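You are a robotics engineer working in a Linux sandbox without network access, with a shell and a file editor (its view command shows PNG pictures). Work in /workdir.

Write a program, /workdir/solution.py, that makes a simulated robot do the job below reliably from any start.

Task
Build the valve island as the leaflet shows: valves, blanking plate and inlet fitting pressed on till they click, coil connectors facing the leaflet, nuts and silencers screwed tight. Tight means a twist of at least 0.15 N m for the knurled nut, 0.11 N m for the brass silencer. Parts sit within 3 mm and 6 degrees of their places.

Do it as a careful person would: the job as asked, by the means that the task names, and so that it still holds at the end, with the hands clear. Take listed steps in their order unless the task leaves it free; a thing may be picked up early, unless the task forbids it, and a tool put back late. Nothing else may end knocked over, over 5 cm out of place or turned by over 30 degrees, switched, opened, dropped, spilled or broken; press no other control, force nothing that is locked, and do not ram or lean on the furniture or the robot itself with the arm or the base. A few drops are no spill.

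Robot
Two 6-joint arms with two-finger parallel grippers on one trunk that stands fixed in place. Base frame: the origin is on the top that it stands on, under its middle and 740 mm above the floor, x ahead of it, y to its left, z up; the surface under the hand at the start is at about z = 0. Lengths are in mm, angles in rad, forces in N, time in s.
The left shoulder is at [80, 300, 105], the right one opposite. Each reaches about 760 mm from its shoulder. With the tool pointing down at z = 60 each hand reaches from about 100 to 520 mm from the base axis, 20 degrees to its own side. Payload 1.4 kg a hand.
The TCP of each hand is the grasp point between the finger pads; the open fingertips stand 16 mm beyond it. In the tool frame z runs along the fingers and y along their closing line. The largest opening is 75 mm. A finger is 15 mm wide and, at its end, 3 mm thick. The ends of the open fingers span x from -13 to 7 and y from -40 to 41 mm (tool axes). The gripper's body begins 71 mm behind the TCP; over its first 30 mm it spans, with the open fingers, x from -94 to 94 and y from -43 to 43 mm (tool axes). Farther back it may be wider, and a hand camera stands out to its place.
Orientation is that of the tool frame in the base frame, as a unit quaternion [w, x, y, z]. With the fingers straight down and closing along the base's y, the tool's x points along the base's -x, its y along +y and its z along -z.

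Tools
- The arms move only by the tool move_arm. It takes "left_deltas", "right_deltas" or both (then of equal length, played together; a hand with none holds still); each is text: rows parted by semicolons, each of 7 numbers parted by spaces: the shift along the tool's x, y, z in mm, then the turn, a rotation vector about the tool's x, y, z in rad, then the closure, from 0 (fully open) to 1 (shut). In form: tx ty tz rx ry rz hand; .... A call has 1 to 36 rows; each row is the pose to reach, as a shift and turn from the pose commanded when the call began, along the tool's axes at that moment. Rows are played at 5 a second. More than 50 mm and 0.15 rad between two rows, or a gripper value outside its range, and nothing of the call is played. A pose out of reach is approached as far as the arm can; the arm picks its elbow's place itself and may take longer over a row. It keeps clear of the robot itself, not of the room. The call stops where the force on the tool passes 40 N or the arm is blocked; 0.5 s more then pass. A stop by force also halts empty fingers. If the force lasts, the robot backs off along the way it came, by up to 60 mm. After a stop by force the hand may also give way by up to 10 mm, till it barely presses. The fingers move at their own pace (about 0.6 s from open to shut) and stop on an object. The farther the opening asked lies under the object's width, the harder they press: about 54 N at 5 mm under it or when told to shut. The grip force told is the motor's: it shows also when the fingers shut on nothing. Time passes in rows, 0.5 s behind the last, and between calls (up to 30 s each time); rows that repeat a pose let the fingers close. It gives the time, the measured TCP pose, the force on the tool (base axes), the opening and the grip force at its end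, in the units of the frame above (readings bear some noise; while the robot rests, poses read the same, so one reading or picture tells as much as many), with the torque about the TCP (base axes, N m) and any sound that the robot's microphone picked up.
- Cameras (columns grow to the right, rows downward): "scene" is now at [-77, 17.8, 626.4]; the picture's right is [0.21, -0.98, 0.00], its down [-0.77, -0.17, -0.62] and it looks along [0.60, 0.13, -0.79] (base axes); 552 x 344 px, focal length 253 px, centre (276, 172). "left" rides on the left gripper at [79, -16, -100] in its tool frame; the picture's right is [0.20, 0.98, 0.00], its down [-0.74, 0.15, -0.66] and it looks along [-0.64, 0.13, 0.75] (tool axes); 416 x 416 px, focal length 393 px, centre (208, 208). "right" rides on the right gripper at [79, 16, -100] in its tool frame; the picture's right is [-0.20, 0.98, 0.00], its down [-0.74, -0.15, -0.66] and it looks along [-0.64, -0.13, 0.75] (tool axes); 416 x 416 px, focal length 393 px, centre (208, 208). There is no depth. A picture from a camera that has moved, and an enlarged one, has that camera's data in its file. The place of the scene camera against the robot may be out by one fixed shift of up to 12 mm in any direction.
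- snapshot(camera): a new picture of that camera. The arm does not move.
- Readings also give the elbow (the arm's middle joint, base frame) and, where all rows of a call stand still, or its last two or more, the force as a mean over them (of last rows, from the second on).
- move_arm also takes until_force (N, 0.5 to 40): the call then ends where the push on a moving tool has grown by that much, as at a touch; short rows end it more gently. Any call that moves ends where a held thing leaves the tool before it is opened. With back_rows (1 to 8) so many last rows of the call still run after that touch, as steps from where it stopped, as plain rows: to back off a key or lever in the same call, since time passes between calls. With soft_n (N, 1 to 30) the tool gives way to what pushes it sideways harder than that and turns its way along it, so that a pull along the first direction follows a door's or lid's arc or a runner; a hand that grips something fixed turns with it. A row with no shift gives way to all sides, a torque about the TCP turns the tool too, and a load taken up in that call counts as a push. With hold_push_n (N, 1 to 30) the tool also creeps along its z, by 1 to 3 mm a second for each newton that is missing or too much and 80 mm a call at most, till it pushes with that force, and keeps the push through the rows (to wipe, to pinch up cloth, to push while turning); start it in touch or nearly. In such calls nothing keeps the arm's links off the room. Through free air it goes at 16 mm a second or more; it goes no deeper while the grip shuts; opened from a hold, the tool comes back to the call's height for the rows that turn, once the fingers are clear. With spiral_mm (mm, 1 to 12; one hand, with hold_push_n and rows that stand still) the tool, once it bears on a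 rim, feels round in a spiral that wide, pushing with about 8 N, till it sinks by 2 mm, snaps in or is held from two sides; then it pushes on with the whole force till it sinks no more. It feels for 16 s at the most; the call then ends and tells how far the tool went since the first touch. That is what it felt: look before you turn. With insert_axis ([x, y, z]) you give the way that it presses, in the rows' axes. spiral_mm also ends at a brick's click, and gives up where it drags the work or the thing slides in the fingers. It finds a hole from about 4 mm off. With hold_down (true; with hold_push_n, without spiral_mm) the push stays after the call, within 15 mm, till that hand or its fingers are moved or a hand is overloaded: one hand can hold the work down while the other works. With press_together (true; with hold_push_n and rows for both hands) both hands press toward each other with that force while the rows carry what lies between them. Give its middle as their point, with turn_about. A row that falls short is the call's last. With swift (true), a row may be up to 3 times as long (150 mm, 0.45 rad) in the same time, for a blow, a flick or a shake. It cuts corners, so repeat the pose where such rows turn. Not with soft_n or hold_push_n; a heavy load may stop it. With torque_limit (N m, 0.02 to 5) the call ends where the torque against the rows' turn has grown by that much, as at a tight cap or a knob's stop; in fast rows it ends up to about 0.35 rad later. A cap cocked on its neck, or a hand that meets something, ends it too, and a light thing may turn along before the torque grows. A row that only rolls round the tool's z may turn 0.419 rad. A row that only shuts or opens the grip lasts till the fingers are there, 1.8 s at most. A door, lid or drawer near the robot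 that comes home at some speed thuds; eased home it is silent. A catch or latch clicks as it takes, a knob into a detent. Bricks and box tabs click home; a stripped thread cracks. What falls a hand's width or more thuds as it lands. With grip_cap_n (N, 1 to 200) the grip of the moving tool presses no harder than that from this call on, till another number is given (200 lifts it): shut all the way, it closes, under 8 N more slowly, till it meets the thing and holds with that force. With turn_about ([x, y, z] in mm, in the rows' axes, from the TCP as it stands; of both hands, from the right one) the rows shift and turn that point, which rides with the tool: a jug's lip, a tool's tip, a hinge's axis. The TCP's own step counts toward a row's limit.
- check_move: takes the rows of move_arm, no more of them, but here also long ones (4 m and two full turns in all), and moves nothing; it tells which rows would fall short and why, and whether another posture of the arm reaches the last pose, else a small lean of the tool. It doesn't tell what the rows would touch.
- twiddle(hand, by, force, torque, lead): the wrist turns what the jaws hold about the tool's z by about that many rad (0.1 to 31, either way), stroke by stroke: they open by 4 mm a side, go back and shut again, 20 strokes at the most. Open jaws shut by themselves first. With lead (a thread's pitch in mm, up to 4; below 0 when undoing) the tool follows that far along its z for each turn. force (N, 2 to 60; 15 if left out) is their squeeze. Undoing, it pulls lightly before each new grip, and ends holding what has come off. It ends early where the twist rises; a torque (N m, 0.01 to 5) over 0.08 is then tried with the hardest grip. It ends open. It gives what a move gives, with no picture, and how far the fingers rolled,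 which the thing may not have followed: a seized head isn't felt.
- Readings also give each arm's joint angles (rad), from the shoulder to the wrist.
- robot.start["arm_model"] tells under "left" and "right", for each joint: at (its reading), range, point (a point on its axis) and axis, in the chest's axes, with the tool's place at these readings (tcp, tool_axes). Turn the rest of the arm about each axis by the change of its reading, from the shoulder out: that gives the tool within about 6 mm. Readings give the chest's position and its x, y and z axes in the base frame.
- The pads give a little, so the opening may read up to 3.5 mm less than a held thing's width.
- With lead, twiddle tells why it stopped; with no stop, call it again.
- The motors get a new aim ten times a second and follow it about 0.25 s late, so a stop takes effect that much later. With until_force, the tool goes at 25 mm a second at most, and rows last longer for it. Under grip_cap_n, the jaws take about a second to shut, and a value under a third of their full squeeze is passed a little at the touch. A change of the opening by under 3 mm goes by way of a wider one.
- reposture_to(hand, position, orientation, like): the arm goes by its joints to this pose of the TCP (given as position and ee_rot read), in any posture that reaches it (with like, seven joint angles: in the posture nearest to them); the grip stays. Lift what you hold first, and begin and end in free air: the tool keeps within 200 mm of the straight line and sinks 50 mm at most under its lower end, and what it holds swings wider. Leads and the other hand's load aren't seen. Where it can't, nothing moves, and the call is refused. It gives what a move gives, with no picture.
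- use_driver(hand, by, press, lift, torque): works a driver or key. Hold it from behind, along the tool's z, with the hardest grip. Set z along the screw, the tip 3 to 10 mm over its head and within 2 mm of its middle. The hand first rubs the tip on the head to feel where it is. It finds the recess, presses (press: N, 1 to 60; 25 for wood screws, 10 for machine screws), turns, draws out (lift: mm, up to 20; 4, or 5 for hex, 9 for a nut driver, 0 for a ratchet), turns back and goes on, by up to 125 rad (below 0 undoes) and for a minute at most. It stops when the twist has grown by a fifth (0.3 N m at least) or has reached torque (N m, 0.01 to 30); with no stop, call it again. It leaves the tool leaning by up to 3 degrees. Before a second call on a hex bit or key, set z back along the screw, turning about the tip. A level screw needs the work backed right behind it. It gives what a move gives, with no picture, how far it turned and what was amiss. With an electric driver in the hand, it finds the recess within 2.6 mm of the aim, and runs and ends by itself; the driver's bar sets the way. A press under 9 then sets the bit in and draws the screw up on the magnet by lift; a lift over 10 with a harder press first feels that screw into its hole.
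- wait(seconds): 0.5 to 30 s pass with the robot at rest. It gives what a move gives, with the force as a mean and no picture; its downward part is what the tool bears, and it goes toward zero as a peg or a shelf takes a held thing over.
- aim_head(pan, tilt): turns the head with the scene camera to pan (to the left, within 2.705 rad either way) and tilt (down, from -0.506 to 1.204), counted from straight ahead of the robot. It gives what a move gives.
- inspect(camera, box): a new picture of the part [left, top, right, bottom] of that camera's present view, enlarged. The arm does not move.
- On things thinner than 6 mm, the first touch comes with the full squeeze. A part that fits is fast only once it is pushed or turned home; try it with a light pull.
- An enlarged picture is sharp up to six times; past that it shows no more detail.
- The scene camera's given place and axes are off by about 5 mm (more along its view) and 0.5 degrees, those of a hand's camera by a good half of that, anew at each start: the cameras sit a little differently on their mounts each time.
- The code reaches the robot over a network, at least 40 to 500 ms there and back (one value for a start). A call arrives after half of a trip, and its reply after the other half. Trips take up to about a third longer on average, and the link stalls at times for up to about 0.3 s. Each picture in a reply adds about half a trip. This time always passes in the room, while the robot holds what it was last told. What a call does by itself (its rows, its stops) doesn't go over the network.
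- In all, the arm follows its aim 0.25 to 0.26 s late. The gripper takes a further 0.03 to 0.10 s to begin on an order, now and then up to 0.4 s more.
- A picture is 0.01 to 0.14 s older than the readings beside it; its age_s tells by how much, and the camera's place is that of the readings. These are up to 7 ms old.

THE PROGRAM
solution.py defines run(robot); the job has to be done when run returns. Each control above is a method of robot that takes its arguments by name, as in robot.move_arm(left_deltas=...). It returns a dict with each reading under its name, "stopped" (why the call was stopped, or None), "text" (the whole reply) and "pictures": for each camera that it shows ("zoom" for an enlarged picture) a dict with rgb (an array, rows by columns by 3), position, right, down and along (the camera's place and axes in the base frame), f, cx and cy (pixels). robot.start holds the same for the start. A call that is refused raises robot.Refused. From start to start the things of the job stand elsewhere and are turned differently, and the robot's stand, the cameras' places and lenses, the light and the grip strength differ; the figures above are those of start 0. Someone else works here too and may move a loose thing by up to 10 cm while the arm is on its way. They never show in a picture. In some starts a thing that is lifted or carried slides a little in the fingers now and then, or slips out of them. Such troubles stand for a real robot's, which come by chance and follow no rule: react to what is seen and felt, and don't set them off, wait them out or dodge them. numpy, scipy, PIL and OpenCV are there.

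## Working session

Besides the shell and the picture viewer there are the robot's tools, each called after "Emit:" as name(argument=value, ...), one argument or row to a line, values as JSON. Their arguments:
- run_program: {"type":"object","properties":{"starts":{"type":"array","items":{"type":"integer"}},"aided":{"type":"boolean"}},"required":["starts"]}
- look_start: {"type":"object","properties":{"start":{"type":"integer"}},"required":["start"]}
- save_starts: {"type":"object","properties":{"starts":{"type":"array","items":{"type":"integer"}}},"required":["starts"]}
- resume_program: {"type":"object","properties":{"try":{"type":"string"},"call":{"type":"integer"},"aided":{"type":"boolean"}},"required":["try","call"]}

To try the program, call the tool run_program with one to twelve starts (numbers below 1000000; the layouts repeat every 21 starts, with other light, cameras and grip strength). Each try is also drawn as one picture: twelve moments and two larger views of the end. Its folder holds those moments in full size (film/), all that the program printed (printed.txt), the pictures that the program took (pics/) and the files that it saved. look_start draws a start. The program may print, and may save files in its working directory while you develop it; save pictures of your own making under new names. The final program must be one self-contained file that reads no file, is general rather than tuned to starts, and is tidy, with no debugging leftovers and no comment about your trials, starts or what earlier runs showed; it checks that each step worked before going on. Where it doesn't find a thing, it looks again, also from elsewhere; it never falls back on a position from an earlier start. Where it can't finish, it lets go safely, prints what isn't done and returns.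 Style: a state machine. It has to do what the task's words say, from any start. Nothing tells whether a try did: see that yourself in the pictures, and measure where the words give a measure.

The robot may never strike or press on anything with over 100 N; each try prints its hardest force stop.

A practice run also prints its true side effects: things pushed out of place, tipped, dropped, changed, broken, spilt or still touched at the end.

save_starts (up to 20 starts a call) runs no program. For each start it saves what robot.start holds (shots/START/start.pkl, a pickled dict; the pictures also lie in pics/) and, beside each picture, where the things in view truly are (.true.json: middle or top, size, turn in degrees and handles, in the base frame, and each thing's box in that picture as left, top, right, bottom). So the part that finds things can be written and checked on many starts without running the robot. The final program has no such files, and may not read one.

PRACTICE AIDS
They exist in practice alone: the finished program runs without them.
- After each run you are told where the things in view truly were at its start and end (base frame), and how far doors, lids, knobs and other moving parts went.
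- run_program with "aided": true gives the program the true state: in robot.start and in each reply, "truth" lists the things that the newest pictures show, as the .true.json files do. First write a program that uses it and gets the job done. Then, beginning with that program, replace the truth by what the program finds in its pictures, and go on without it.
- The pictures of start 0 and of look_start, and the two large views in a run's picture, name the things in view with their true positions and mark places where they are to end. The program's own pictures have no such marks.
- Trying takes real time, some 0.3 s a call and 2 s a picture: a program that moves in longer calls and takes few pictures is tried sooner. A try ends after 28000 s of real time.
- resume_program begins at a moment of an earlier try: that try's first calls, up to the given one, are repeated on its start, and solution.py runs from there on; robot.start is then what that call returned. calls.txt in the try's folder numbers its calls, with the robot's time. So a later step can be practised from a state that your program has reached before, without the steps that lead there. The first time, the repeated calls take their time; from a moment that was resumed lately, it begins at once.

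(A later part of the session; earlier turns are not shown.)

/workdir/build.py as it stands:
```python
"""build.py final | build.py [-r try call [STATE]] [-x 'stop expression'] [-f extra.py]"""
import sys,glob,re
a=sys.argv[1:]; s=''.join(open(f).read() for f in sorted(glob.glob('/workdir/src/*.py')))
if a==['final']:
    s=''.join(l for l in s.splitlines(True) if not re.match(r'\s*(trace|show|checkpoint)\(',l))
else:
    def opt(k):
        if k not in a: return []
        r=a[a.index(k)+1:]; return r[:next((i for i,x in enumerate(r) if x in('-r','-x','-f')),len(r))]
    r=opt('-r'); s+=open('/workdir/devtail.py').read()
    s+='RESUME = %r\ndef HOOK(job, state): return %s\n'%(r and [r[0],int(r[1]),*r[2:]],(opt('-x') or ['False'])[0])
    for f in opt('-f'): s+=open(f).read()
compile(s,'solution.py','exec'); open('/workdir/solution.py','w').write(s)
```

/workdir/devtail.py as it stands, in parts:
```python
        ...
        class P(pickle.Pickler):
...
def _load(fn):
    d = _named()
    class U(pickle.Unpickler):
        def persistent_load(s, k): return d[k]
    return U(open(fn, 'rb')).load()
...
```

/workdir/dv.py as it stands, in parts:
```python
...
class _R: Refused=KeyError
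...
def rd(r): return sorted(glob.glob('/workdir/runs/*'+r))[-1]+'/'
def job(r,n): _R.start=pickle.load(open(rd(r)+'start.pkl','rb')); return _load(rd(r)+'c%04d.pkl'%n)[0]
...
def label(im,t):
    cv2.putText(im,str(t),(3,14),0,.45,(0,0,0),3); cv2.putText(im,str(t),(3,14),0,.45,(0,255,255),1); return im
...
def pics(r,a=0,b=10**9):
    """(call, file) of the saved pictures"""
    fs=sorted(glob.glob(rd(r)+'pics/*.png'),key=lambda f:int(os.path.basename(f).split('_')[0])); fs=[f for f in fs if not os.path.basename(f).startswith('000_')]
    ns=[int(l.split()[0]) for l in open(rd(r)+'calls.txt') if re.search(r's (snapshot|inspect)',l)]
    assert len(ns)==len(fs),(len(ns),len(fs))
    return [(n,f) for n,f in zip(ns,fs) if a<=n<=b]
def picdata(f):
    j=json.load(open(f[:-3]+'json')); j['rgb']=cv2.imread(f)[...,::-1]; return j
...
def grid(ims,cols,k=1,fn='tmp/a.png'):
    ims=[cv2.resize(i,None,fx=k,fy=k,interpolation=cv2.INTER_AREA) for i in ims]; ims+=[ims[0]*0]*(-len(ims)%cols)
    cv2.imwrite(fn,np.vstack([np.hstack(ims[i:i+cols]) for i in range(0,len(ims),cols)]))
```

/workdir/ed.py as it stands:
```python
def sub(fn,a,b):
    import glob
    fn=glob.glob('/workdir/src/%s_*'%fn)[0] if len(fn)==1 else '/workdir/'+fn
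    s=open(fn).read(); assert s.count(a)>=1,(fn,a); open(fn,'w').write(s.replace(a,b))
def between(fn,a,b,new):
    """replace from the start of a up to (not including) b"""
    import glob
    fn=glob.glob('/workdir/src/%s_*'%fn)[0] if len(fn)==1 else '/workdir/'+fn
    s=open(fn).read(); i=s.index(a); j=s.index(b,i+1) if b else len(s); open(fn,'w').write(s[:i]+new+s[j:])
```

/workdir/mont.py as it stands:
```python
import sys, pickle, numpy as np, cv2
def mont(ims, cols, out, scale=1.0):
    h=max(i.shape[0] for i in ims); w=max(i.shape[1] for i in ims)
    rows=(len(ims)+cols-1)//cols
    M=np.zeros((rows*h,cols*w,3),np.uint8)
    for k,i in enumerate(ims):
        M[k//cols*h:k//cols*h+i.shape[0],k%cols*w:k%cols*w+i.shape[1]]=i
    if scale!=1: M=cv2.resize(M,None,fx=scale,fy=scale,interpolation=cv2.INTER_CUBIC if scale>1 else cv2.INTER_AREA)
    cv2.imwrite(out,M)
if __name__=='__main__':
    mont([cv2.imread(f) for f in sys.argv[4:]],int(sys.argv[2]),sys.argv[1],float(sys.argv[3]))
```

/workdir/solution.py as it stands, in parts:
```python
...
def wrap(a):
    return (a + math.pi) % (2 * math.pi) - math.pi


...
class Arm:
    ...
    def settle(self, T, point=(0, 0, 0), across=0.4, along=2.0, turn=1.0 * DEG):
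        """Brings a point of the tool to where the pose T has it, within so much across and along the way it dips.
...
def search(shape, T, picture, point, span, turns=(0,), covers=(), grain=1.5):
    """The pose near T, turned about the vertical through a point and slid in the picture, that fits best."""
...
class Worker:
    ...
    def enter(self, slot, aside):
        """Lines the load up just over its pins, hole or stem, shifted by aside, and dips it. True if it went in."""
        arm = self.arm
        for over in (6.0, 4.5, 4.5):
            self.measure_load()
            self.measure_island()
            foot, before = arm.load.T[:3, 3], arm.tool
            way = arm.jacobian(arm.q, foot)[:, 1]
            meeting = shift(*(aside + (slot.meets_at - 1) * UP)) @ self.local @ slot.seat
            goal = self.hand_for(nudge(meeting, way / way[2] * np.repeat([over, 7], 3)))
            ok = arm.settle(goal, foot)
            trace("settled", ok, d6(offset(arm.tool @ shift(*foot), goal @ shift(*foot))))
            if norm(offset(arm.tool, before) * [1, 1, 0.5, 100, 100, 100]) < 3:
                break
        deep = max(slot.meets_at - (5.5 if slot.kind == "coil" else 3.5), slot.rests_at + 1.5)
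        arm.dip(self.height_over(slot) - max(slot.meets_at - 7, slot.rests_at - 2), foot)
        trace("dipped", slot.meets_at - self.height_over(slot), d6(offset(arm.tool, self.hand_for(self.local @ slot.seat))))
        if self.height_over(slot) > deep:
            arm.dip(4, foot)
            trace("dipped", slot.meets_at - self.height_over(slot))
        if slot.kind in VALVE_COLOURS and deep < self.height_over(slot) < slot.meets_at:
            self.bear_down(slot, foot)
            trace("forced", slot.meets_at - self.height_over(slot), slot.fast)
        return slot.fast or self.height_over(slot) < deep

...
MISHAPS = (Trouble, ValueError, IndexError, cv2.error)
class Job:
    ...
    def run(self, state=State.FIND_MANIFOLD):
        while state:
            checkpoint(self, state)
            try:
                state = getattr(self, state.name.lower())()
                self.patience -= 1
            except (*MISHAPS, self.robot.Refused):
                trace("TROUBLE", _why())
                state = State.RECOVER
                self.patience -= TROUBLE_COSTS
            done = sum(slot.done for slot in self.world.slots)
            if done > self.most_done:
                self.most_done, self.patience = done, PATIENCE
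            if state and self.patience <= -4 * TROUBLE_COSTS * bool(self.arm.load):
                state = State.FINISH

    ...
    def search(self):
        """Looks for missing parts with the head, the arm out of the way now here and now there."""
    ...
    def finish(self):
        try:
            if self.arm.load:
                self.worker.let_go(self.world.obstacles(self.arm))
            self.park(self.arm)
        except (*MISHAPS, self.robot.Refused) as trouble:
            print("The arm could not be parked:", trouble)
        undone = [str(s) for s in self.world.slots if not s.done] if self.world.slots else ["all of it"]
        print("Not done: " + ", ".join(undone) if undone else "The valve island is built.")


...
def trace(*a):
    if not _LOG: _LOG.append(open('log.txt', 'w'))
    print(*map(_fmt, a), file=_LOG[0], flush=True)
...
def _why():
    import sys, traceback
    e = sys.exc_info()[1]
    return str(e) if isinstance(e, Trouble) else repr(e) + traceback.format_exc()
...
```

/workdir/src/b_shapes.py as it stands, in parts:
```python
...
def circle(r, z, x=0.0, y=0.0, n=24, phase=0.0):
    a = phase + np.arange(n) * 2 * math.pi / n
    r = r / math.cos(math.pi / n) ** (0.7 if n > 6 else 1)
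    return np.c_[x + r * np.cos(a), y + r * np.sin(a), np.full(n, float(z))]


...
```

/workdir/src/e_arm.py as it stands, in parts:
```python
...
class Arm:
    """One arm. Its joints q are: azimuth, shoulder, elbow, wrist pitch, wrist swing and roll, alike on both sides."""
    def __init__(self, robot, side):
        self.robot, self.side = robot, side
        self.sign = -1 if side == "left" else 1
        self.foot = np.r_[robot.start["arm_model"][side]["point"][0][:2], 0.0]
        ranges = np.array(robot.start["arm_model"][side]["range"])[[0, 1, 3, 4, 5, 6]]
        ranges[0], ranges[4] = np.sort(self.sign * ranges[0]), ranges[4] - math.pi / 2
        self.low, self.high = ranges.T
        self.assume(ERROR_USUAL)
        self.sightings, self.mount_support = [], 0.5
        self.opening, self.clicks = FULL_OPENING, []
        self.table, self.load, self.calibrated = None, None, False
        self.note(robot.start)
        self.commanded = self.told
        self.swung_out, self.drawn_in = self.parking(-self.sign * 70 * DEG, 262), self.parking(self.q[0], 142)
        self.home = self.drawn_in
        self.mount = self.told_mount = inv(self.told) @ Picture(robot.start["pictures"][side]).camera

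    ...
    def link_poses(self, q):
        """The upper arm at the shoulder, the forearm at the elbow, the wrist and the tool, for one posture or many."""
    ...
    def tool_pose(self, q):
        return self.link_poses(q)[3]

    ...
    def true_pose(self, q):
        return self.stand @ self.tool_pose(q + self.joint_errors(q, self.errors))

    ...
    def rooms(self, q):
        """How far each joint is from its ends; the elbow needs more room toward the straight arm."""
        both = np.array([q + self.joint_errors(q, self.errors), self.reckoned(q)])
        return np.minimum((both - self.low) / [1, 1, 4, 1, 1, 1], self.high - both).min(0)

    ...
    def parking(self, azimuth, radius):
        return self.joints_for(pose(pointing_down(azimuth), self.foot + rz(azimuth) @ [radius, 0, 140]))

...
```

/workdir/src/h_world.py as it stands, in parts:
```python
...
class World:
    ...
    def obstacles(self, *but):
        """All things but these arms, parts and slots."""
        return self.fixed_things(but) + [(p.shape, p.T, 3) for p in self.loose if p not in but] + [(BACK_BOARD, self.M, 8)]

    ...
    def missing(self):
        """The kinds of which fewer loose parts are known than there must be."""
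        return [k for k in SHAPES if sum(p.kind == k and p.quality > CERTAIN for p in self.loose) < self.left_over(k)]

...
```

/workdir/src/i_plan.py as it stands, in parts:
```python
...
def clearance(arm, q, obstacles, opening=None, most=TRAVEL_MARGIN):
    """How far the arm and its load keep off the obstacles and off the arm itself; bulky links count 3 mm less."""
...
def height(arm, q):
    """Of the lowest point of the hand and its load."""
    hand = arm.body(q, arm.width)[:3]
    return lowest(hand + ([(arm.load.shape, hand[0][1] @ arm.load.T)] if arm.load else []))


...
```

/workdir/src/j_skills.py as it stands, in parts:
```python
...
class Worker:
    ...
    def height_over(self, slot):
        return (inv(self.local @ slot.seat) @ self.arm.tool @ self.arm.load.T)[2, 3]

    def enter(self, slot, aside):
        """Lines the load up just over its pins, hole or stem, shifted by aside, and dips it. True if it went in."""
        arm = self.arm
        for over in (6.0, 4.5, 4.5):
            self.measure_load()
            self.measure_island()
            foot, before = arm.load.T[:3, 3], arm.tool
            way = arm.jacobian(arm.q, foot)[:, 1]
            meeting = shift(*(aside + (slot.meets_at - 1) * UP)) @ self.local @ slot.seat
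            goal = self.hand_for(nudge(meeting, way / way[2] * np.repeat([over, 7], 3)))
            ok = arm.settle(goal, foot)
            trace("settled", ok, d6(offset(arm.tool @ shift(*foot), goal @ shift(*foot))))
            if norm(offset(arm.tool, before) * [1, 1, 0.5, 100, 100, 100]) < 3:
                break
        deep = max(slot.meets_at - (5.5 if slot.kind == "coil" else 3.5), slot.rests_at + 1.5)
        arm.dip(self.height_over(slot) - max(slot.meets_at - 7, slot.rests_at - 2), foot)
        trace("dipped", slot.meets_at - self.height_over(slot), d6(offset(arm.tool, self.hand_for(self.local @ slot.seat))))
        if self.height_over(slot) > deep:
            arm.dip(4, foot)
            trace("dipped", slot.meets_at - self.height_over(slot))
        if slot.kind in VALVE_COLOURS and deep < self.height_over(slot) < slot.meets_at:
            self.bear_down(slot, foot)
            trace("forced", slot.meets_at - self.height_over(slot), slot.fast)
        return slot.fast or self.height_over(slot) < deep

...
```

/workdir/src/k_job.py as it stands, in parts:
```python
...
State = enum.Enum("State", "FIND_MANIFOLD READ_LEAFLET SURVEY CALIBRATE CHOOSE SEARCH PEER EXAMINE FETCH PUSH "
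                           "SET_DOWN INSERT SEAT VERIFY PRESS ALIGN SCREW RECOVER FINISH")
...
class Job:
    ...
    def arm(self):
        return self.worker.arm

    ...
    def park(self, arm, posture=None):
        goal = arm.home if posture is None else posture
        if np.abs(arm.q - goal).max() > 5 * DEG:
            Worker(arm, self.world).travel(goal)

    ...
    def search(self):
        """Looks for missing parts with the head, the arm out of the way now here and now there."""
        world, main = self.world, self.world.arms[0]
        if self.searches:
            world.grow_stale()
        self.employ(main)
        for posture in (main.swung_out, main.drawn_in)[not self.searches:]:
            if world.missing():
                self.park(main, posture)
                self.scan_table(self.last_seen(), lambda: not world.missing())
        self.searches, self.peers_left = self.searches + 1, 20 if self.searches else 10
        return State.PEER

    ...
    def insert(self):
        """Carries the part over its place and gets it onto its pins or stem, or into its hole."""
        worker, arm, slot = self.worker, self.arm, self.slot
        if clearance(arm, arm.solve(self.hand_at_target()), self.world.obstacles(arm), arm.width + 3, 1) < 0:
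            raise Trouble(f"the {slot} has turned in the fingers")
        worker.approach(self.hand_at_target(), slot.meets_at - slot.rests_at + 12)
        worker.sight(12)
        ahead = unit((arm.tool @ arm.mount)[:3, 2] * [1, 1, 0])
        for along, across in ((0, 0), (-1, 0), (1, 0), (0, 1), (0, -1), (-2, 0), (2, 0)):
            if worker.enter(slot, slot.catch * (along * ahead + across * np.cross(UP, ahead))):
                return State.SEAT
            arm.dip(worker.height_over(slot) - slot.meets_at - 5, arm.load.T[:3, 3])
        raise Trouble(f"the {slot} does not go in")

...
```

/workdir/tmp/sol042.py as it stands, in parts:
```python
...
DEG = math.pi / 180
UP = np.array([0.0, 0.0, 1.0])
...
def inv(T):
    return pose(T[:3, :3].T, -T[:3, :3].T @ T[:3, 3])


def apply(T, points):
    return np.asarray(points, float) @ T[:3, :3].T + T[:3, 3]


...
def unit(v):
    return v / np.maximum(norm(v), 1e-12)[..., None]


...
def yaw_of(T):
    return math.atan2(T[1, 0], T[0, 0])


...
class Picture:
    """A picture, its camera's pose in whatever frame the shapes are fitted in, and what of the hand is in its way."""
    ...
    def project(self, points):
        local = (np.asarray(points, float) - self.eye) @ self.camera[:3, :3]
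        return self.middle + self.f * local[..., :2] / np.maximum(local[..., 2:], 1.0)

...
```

```bash
cd /workdir; cat > tmp/e.py <<'E'
from ed import *
sub('k','''        ahead = unit((arm.tool @ arm.mount)[:3, 2] * [1, 1, 0])
        for along, across in ((0, 0), (-1, 0), (1, 0), (0, 1), (0, -1), (-2, 0), (2, 0)):
            if worker.enter(slot, slot.catch * (along * ahead + across * np.cross(UP, ahead))):
                return State.SEAT
''','''        ahead, depths = unit((arm.tool @ arm.mount)[:3, 2] * [1, 1, 0]), {}

        # A nut sinks only a little, so a shallow dip counts only once the places before and behind it are no deeper.
        for tries, spot in enumerate(((0, 0), (-1, 0), (1, 0), None, (0, 1), (0, -1), (-2, 0), (2, 0))):
            along, across = spot = spot or max(depths, key=depths.get)
            depths[spot] = worker.enter(slot, slot.catch * (along * ahead + across * np.cross(UP, ahead)))
            if slot.fast or depths[spot] > 0.8 * (slot.kind == "nut" and tries < 3):
                return State.SEAT
''')
sub('j','''        """Lines the load up just over its pins, hole or stem, shifted by aside, and dips it. True if it went in."""''',
'''        """Lines the load up just over its pins, hole or stem, shifted by aside, and dips it.

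        Gives how much deeper it went than it has to for being in.
        """''')
sub('j','''        return slot.fast or self.height_over(slot) < deep''','''        return deep - self.height_over(slot)''')
sub('e','''        self.home = self.drawn_in''','''        self.home, self.stretched = self.drawn_in, self.parking(-self.sign * 105 * DEG, 400)''')
sub('k','''        for posture in (main.swung_out, main.drawn_in)[not self.searches:]:
            if world.missing():
                self.park(main, posture)
''','''        for posture in (main.stretched, main.swung_out, main.drawn_in) if self.searches else (main.drawn_in,):
            if world.missing():
                with contextlib.suppress(NoWay):
                    self.park(main, posture)
''')
E
./py tmp/e.py; sed -n 20,66p src/e_arm.py; cat > tmp/c7.py <<'E'
exec(open("dv.py").read())
out=[]
for d in sorted(glob.glob('runs/04[1-6]_*/')):
    if not os.path.exists(d+'log.txt') or 'FINISH' not in open(d+'log.txt').read(): continue
    r=d.split('/')[1]; _R.start=pickle.load(open(d+'start.pkl','rb'))
    J=job(r,int(sorted(glob.glob(d+'c*.pkl'))[-1][-8:-4])); M=J.world.M; seen={}
    for f in sorted(glob.glob(d+'r*.pkl'))[-25:]:
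        for t in _load(f)['truth'] or []:
            if 'coil' in t['name'] and t['centre'][2]>78: seen[round((apply(inv(M),np.array(t['centre'],float))[0]+115)/46)]=t.get('yaw_deg',t.get('yaw'))
    nom=round(yaw_of(M)/DEG/45)*45
    out.append([seen.get(k,np.nan)-nom for k in (0,1,3,4)])
    if np.nanmax(np.abs(out[-1]+[0]))>=3: print(r,out[-1])
A=np.array(out); print(len(A),np.nanmean(A,0),np.nanstd(A,0))
E
./py tmp/c7.py
```

```text
PULSE_FLOOR, PULSE_GAIN = np.array([1.35, 1.45, 1.4, 1.05, 1.05, 1.18]), np.array([1.6, 1.35, 1.45, 2.1, 2.2, 1.9])


class Trouble(Exception):
    """A step did not work; the state machine decides what to do about it."""


class NoWay(Trouble):
    """No posture or route was found, and nothing has moved."""


def quaternion_matrix(q):
    q = np.asarray(q, float)
    return rot(unit(q[1:]) * 2 * math.atan2(norm(q[1:]), q[0]))


def matrix_quaternion(T):
    v = rotvec(T)
    return [math.cos(norm(v) / 2), *map(float, unit(v) * math.sin(norm(v) / 2))]


def pointing_down(yaw, tilt=0.0):
    """The tool's orientation with its fingers down, their ends swung by tilt toward the heading yaw."""
    return rz(yaw) @ ry(math.pi - tilt)


class Arm:
    """One arm. Its joints q are: azimuth, shoulder, elbow, wrist pitch, wrist swing and roll, alike on both sides."""

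    def __init__(self, robot, side):
        self.robot, self.side = robot, side
        self.sign = -1 if side == "left" else 1
        self.foot = np.r_[robot.start["arm_model"][side]["point"][0][:2], 0.0]
        ranges = np.array(robot.start["arm_model"][side]["range"])[[0, 1, 3, 4, 5, 6]]
        ranges[0], ranges[4] = np.sort(self.sign * ranges[0]), ranges[4] - math.pi / 2
        self.low, self.high = ranges.T
        self.assume(ERROR_USUAL)
        self.sightings, self.mount_support = [], 0.5
        self.opening, self.clicks = FULL_OPENING, []
        self.table, self.load, self.calibrated = None, None, False
        self.note(robot.start)
        self.commanded = self.told
        self.swung_out, self.drawn_in = self.parking(-self.sign * 70 * DEG, 262), self.parking(self.q[0], 142)
        self.home, self.stretched = self.drawn_in, self.parking(-self.sign * 105 * DEG, 400)
        self.mount = self.told_mount = inv(self.told) @ Picture(robot.start["pictures"][side]).camera

    # Kinematics
044_start138 [4.0, -2.0, -2.0, 0.0]
044_start145 [-3.0, 0.0, 1.0, 1.0]
044_start147 [-3.0, -4.0, 0.0, 0.0]
044_start155 [4.0, -2.0, nan, 0.0]
044_start181 [-3.0, 1.0, -2.0, 1.0]
046_start213 [-2.0, 0.0, 1.0, -3.0]
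046_start229 [-4.0, -1.0, 1.0, 4.0]
34 [-0.41 -0.68 -0.33 -0.09] [1.7  1.08 0.91 1.27]
```

```bash
cd /workdir; cat > tmp/c8.py <<'E'
exec(open("dv.py").read())
ims=[]
seen=set()
for d in sorted(glob.glob('runs/04[4-6]_*/'))[::-1]:
    r=d.split('/')[1]; L=int(r.split('start')[1])%21
    if L in seen or not os.path.exists(d+'log.txt'): continue
    seen.add(L)
    _R.start=pickle.load(open(d+'start.pkl','rb'))
    J=job(r,int(sorted(glob.glob(d+'c*.pkl'))[4][-8:-4])); arm=J.world.arms[0]
    q=arm.parking(-arm.sign*105*DEG,400); P=arm.tool_pose(q)[:3,3]
    best=None
    for n,f in pics(r,0,60):
        if 'scene' not in f: continue
        j=json.load(open(f[:-3]+'json')); c=unit(P-np.array(j['position']))@np.array(j['along'])
        if best is None or c>best[0]: best=(c,f)
    p=Picture(picdata(best[1])); u=p.project(P[None])[0]; im=cv2.imread(best[1]); cv2.circle(im,(int(u[0]),int(u[1])),20,(0,0,255),2); ims.append(label(im,L))
    if L<3: print(L,q/DEG,arm.rooms(q).min()/DEG,clearance(arm,q,J.world.obstacles(arm)),[arm.link_poses(x)[1][:3,3] for x in (q,arm.swung_out,arm.drawn_in)])
grid(ims,5,.6)
E
./py tmp/c8.py
```

```text
2 [-105.     45.58   37.14   97.27   -0.      0.  ] -6.219186109068899 22.0 [array([   6.02, -501.46,  289.77]), array([  78.51, -350.86,  366.79]), array([  -4.96, -300.52,  354.95])]
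1 [105.    45.58  37.14  97.27  -0.     0.  ] -12.544187273934037 22.0 [array([  6.02, 501.46, 289.77]), array([ 78.51, 350.86, 366.79]), array([ -4.96, 300.57, 354.95])]
0 [105.    45.58  37.14  97.27  -0.     0.  ] -7.160514447711947 22.0 [array([  6.02, 501.46, 289.77]), array([ 78.51, 350.86, 366.79]), array([ -4.96, 300.65, 354.95])]
```

View /workdir/tmp/a.png

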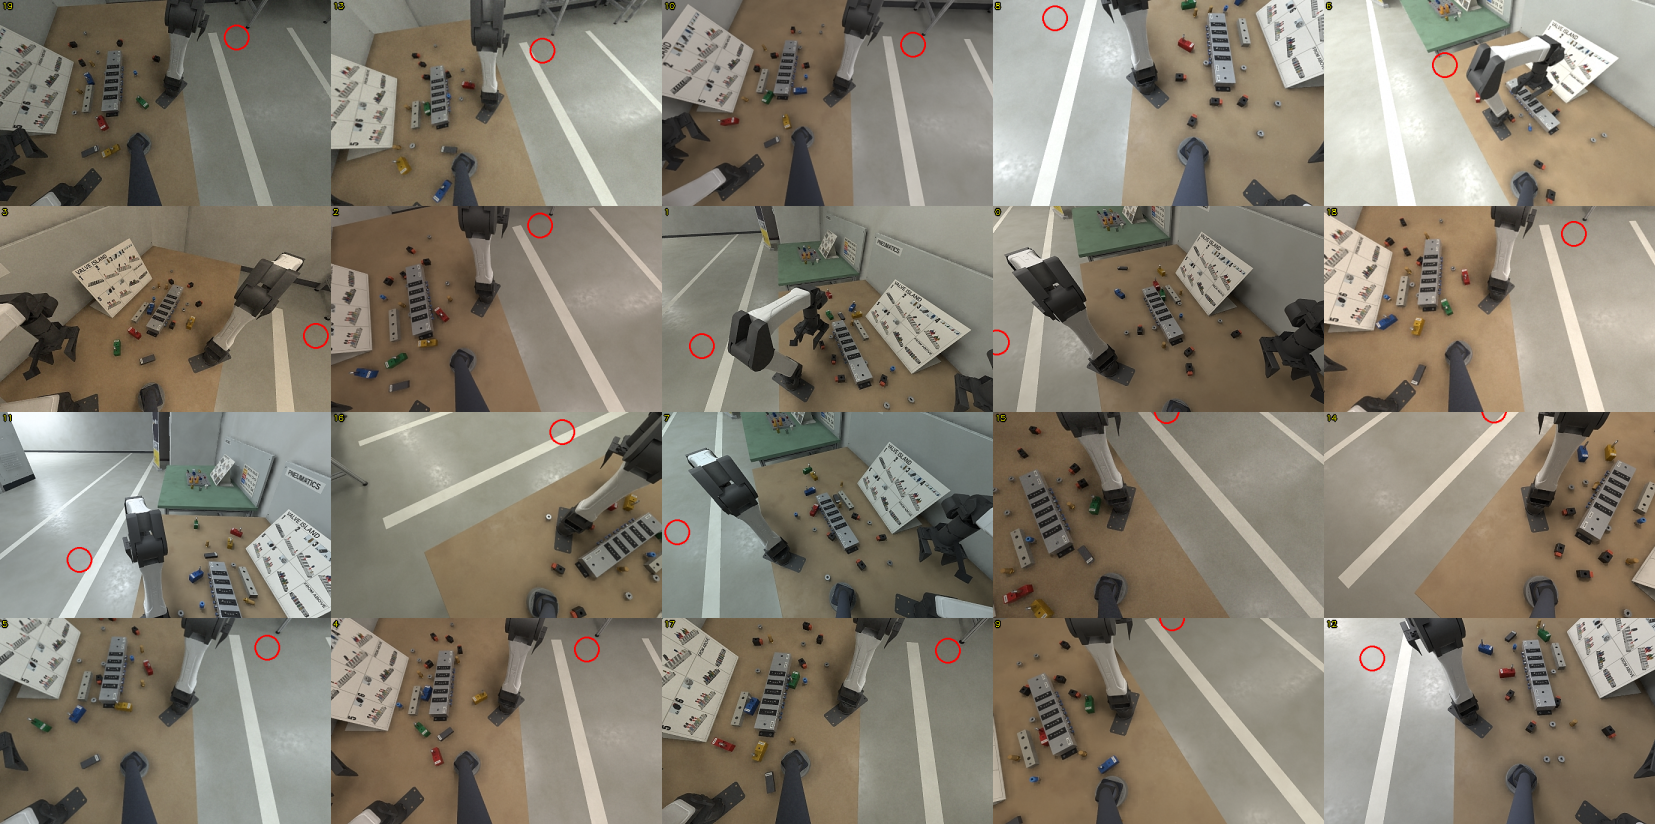

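```bash
cd /workdir; cat > tmp/e.py <<'E'
from ed import *
sub('e','''self.parking(-self.sign * 105 * DEG, 400)''','''np.array([-self.sign * 110, 35, 55, 70, 0, 0]) * DEG''')
E
./py tmp/e.py; cat > tmp/c9.py <<'E'
exec(open("dv.py").read())
for r in ('046_start211','046_start212'):
    J=job(r,int(sorted(glob.glob(rd(r)+'c*.pkl'))[6][-8:-4])); arm=J.world.arms[0]
    q=np.array([-arm.sign * 110, 35, 55, 70, 0, 0]) * DEG; print(arm.true_pose(q)[:3,3],arm.rooms(q)/DEG,height(arm,q))
E
./py tmp/c9.py; cat x_stop.py; cat > x_str.py <<'E'
Arm.stretched = property(lambda s: np.array([-s.sign * 110, 35, 55, 70, 0, 0]) * DEG, lambda s, v: None)
E
python3 build.py -r runs/046_start142 957 -x 'state.name=="SCREW" or _S["t"]>2500' -f x_stop.py x_str.py
```

```text
[-91.07 723.95 137.7 ] [ 36.75  80.97   5.11  15.5   87.57 116.82] 120.23892774630987
[-107.31 -754.09  139.14] [ 38.24  82.6    5.26  20.26  87.07 115.88] 121.48572764543705
_rec=Job.recover
def _recover(job):
    _S['recs']=_S.get('recs',0)+1
    if _S['recs']>MAXREC: raise _Stop()
    return _rec(job)
Job.recover=_recover
MAXREC=12
```

Emit:
resume_program(
  try="046_start142",
  call=957,
  aided=true,
)

```text
start 142: the program ran to its end; ended at 1842 s after 0 calls; force stops 0; side effects: none; picture: runs/047_start142/film.png
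truly, at the start (base frame, mm): solenoid coil middle [47.0, -126.0, 14.0], turned -80.0 degrees; solenoid coil middle [43.0, 132.0, 14.0], turned 72.0 degrees; solenoid coil middle [149.0, 335.0, 14.0], turned -105.0 degrees; solenoid coil middle [125.0, 4.0, 14.0], turned 126.0 degrees; blue valve middle [547.0, 316.0, 33.0], turned 160.0 degrees; knurled nut middle [299.0, 104.0, 8.0], turned 37.0 degrees; red valve middle [224.0, 456.0, 33.0], turned 78.0 degrees; knurled nut middle [478.0, 248.0, 8.0], turned 122.0 degrees; green valve middle [461.0, 384.0, 33.0], turned -53.0 degrees; knurled nut middle [401.0, 191.0, 8.0], turned 87.0 degrees; yellow valve middle [324.0, 491.0, 33.0], turned 166.0 degrees; knurled nut middle [-17.0, 331.0, 8.0], turned -85.0 degrees; brass silencer middle [505.0, 508.0, 22.0], turned -131.0 degrees; brass silencer middle [274.0, 190.0, 22.0], turned 4.0 degrees; blue inlet fitting middle [377.0, 270.0, 20.0], turned -19.0 degrees; blanking plate middle [643.0, 531.0, 8.0], turned 125.0 degrees
truly, at the end (base frame, mm): leaflet middle [503.0, 39.0, 133.0], turned -128.0 degrees
st recent call last):
  File "solution.py", line 3093, in run
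    robot.start = pickle.load(open(d + 'start.pkl', 'rb')); _S['n'] = RESUME[1]
                              ~~~~^^^^^^^^^^^^^^^^^^^^^^^
FileNotFoundError: [Errno 2] No such file or directory: '/workdir/runs/runs/046_start142/start.pkl'
```

```bash
cd /workdir; sed -i 's/110, 35, 55, 70, 0, 0/110, 30, 62, 68, 0, 0/' src/e_arm.py x_str.py tmp/c9.py; ./py tmp/c9.py; python3 build.py -r 046_start142 957 -x 'state.name=="SCREW" or _S["t"]>2150' -f x_stop.py x_str.py
```

```text
[-85.04 707.51 141.46] [ 36.7   86.24   7.01  17.5   87.55 116.77] 124.00435618009008
[-101.44 -737.66  143.01] [ 38.24  87.59   7.01  21.98  87.07 115.79] 125.35742922400524
```

Emit:
resume_program(
  try="046_start142",
  call=957,
  aided=true,
)

```text
start 142: the program ran to its end; ended at 1956 s after 70 calls; force stops 0; side effects: none; picture: runs/048_start142/film.png
truly, at the start (base frame, mm): solenoid coil middle [47.0, -126.0, 14.0], turned -80.0 degrees; solenoid coil middle [43.0, 132.0, 14.0], turned 72.0 degrees; solenoid coil middle [149.0, 335.0, 14.0], turned -105.0 degrees; solenoid coil middle [125.0, 4.0, 14.0], turned 126.0 degrees; blue valve middle [547.0, 316.0, 33.0], turned 160.0 degrees; knurled nut middle [299.0, 104.0, 8.0], turned 37.0 degrees; red valve middle [224.0, 456.0, 33.0], turned 78.0 degrees; knurled nut middle [478.0, 248.0, 8.0], turned 122.0 degrees; green valve middle [461.0, 384.0, 33.0], turned -53.0 degrees; knurled nut middle [401.0, 191.0, 8.0], turned 87.0 degrees; yellow valve middle [324.0, 491.0, 33.0], turned 166.0 degrees; knurled nut middle [-17.0, 331.0, 8.0], turned -85.0 degrees; brass silencer middle [505.0, 508.0, 22.0], turned -131.0 degrees; brass silencer middle [274.0, 190.0, 22.0], turned 4.0 degrees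; blue inlet fitting middle [377.0, 270.0, 20.0], turned -19.0 degrees; blanking plate middle [643.0, 531.0, 8.0], turned 125.0 degrees
truly, at the end (base frame, mm): solenoid coil middle [278.0, 256.0, 82.0], turned -136.0 degrees; solenoid coil middle [374.0, 354.0, 82.0], turned -135.0 degrees; solenoid coil middle [244.0, 224.0, 82.0], turned -135.0 degrees; solenoid coil middle [342.0, 321.0, 82.0], turned -134.0 degrees; blue valve middle [357.0, 371.0, 73.0], turned -136.0 degrees; knurled nut middle [370.0, 358.0, 111.0], turned -38.0 degrees; red valve middle [325.0, 339.0, 73.0], turned -136.0 degrees; knurled nut middle [478.0, 248.0, 8.0], turned 122.0 degrees; green valve middle [260.0, 274.0, 73.0], turned -135.0 degrees; knurled nut middle [401.0, 191.0, 8.0], turned 87.0 degrees; yellow valve middle [227.0, 241.0, 73.0], turned -135.0 degrees; brass silencer middle [159.0, 173.0, 53.0], turned -42.0 degrees; brass silencer middle [392.0, 407.0, 53.0], turned 164.0 degrees; blue inlet fitting middle [192.0, 206.0, 46.0], turned -107.0 degrees; blanking plate middle [292.0, 306.0, 48.0], turned -135.0 degrees; leaflet middle [503.0, 39.0, 133.0], turned -128.0 degrees
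```

```bash
cd /workdir; ./lf 048_start142 950 1100 | cut -c1-200 | head; ./py - <<'E'
exec(open("dv.py").read())
r='048_start142'
J=job(r,int(sorted(glob.glob(rd(r)+'c*.pkl'))[-1][-8:-4]))
print([(p.kind,p.middle,round(p.quality,2),round(p.T[2,2])) for p in J.world.loose])
E
cat build.py
```

```text
== 957 t0 SEARCH nut on the blue valve;confirm nut 0.29 [425.3 645.4 7.7] 0.81 42
 973 t1860 PEER nut on the blue valve
 973 t1860 CHOOSE nut on the blue valve
 973 t1860 EXAMINE nut on the blue valve;examine nut ((0.74 [-1.2 1.1 0.1 0.0 0 0.4]))
 976 t1871 CHOOSE nut on the blue valve
 976 t1871 FETCH nut on the blue valve;fetch left nut tilt 03 width 22 40 9.00 True;locate 0.91 [0.4 -0.4 0.9 -0.3 0.0 -0.9];load 0.88 [0.3 0 0.3 0.3 3.3 0.1] 21.60
 987 t1889 INSERT nut on the blue valve;sight 0.85 359 [2.2 -1.6 -0.5 0.6 1.2 -0.1];load 0.91 [0.1 -0.1 -0.1 0.3 0.2 0.2] 21.60;island 0.86 386 [0.4 0.5 -0.7 0 -0.5 -0.1];settled True [-0.4 -0.2 1.6 -
 999 t1909 SEAT nut on the blue valve;first stroke 187.50 6.97
 1004 t1920 CHOOSE nut on the blue valve
 1004 t1920 VERIFY blue valve;island 0.83 179 [-0.3 0.6 0.8 0.0 0.3 -0.1];seated 0.90 0.90 126 [0.0 0.0 0.2 -0.1 -0.2 -0.6]
[('nut', array([473.31, 249.3 ,   7.75]), np.float64(0.65), 1), ('nut', array([398.52, 191.29,   7.81]), np.float64(0.56), 1), ('nut', array([425.26, 645.44,   7.72]), np.float64(0.29), 1)]
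"""build.py final | build.py [-r try call [STATE]] [-x 'stop expression'] [-f extra.py]"""
import sys,glob,re
a=sys.argv[1:]; s=''.join(open(f).read() for f in sorted(glob.glob('/workdir/src/*.py')))
if a==['final']:
    s=''.join(l for l in s.splitlines(True) if not re.match(r'\s*(trace|show|checkpoint)\(',l))
else:
    def opt(k):
        if k not in a: return []
        r=a[a.index(k)+1:]; return r[:next((i for i,x in enumerate(r) if x in('-r','-x','-f')),len(r))]
    r=opt('-r'); s+=open('/workdir/devtail.py').read()
    s+='RESUME = %r\ndef HOOK(job, state): return %s\n'%(r and [r[0],int(r[1]),*r[2:]],(opt('-x') or ['False'])[0])
    for f in opt('-f'): s+=open(f).read()
compile(s,'solution.py','exec'); open('/workdir/solution.py','w').write(s)
```

```bash
cd /workdir; cat > tmp/e.py <<'E'
from ed import *
sub('k','''            except (*MISHAPS, self.robot.Refused):
                trace("TROUBLE", _why())
''','''            except (*MISHAPS, self.robot.Refused) as trouble:
                trace("TROUBLE", _why())
                print(f"Trouble in {state.name}: {trouble}")
''')
sub('j','''            ok = arm.settle(goal, foot)
            trace("settled", ok, ''','''            arm.settle(goal, foot)
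            trace("settled", ''')
E
./py tmp/e.py; python3 build.py final; cat > lint.py <<'E'
import ast,re,builtins,collections
s=open('solution.py').read(); t=ast.parse(s)
loads=collections.Counter(n.id for n in ast.walk(t) if isinstance(n,ast.Name) and isinstance(n.ctx,ast.Load))
aloads=collections.Counter(n.attr for n in ast.walk(t) if isinstance(n,ast.Attribute) and isinstance(n.ctx,ast.Load))
glob=set()
for n in t.body:
    if isinstance(n,(ast.FunctionDef,ast.ClassDef)): names=[n.name]
    elif isinstance(n,(ast.Import,ast.ImportFrom)): names=[(a.asname or a.name) for a in n.names]
    else: names=[x.id for x in ast.walk(n) if isinstance(x,ast.Name) and isinstance(x.ctx,ast.Store)]
    glob|=set(names)
    for x in names:
        if not loads[x]: print('unused global',x)
def check(f):
    st={x.id for x in ast.walk(f) if isinstance(x,ast.Name) and isinstance(x.ctx,ast.Store)}|{a.arg for a in ast.walk(f) if isinstance(a,ast.arg)}|{h.name for h in ast.walk(f) if isinstance(h,(ast.ExceptHandler,ast.FunctionDef)) and h.name and h is not f}
    ld={x.id for x in ast.walk(f) if isinstance(x,ast.Name) and isinstance(x.ctx,ast.Load)}
    for x in st-ld-{'_','self'}: print('unused local',f.name,x)
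    for x in ld-st-glob-set(dir(builtins)): print('UNDEFINED',f.name,x)
for n in t.body:
    if isinstance(n,ast.FunctionDef): check(n)
    if isinstance(n,ast.ClassDef):
        for m in n.body:
            if isinstance(m,ast.FunctionDef):
                check(m)
                if not aloads[m.name] and not aloads[m.name.upper()] and not m.name.startswith('__'): print('unused method',n.name,m.name)
for a in {n.attr for n in ast.walk(t) if isinstance(n,ast.Attribute) and isinstance(n.ctx,ast.Store)}:
    if not aloads[a]: print('unused attr',a)
L=s.splitlines(); print(len(L),'lines; longest',max(map(len,L)),sum(len(l)>130 for l in L))
for i,l in enumerate(L):
    if re.search(r'trace|show\(|checkpoint|truth|debug|\btrial|layout|\bstarts\b|open\(|pickle|print',l): print(i+1,l.strip()[:140])
    if l.startswith('# -----') and L[i-1].strip() and not L[i-1].startswith('#'): print('no blank before',i+1)
print(len(re.findall(r'\n\n\n\n',s)))
E
python3 lint.py; sed -n 1,30p solution.py
```

```text
unused global wrap
unused local seen_edges eye
unused local hides eye
unused local hides grow
unused attr squeeze
unused attr force
2973 lines; longest 130 0
49 sine, cosine = norm(axis), (np.trace(R) - 1) / 2
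no blank before 1698
2039 # The tool starts at a pose and moves by a step. Where it can't get down behind the part, it rides on its far edge.
2450 print(f"Trouble in {state.name}: {trouble}")
2967 print("The arm could not be parked:", trouble)
2969 print("Not done: " + ", ".join(undone) if undone else "The valve island is built.")
0
"""Builds the valve island that the leaflet shows.

Lengths are in mm, angles in rad, poses are 4 x 4 matrices. The job is a state machine (class Job, at the
end of the file); above it stand the shapes, the vision, the arms and the planning that it uses.
"""
import collections
import contextlib
import enum
import functools
import itertools
import math
import re

import cv2
import numpy as np

cv2.setNumThreads(1)

# ----------------------------------------------------------------------------------------------------------
# Poses
# ----------------------------------------------------------------------------------------------------------

DEG = math.pi / 180
UP = np.array([0.0, 0.0, 1.0])


def spin(axis, a):
    """The rotation about x, y or z (axis 0, 1 or 2) by an angle, or one for each of many angles."""
    i, j = (axis + 1) % 3, (axis + 2) % 3
    R = np.zeros(np.shape(a) + (3, 3))
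```

```bash
cd /workdir; grep -n "def wrap" -B1 -A4 src/a_geom.py; grep -n "squeeze\|\.force" src/* devtail.py dry.py | cut -c1-170; grep -n "wrap(" *.py | grep -v solution | head -3
```

```text
80-
81:def wrap(a):
82-    return (a + math.pi) % (2 * math.pi) - math.pi
83-
84-
85-def yaw_of(T):
src/e_arm.py:215:        self.width, self.squeeze = reply[self.side + "_gripper_width"], reply[self.side + "_grasp_force"]
src/e_arm.py:216:        self.force, self.moment = np.array(reply[self.side + "_ft_force"]), np.array(reply[self.side + "_moment"])
probe.py:132:    psi=wrap(yaw_of(A.tool)+math.pi-az)/DEG; caps=list(caps); cap=caps.pop(0); zmin=z-drop
t13.py:15:            left=[a for a in left if a is not m[0]]; t=m[0][2]; dy=0 if f.kind in ROUND else wrap(yaw_of(f.T)-t['yaw']*DEG)/DEG
tex.py:24:            if tilt<10 and p.kind not in ROUND and abs(wrap(yaw*DEG-yaw_of(p.T)))>12*DEG: return 'yaw %d'%(wrap(yaw*DEG-yaw_of(p.T))/DEG)
```

```bash
cd /workdir; cat > tmp/e.py <<'E'
from ed import *
sub('a','''def wrap(a):
    return (a + math.pi) % (2 * math.pi) - math.pi


''','')
sub('e','''        self.width, self.squeeze = reply[self.side + "_gripper_width"], reply[self.side + "_grasp_force"]
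        self.force, self.moment = np.array(reply[self.side + "_ft_force"]), np.array(reply[self.side + "_moment"])
''','''        self.width, self.moment = reply[self.side + "_gripper_width"], np.array(reply[self.side + "_moment"])
''')
E
./py tmp/e.py; printf '\n\n' >> src/h_world.py; python3 build.py final; python3 lint.py; cp -r src bak/src_049; cp solution.py bak/final_049.py; python3 -c "import solution"
```

```text
unused local seen_edges eye
unused local hides grow
unused local hides eye
2970 lines; longest 130 0
49 sine, cosine = norm(axis), (np.trace(R) - 1) / 2
2036 # The tool starts at a pose and moves by a step. Where it can't get down behind the part, it rides on its far edge.
2447 print(f"Trouble in {state.name}: {trouble}")
2964 print("The arm could not be parked:", trouble)
2966 print("Not done: " + ", ".join(undone) if undone else "The valve island is built.")
0
```

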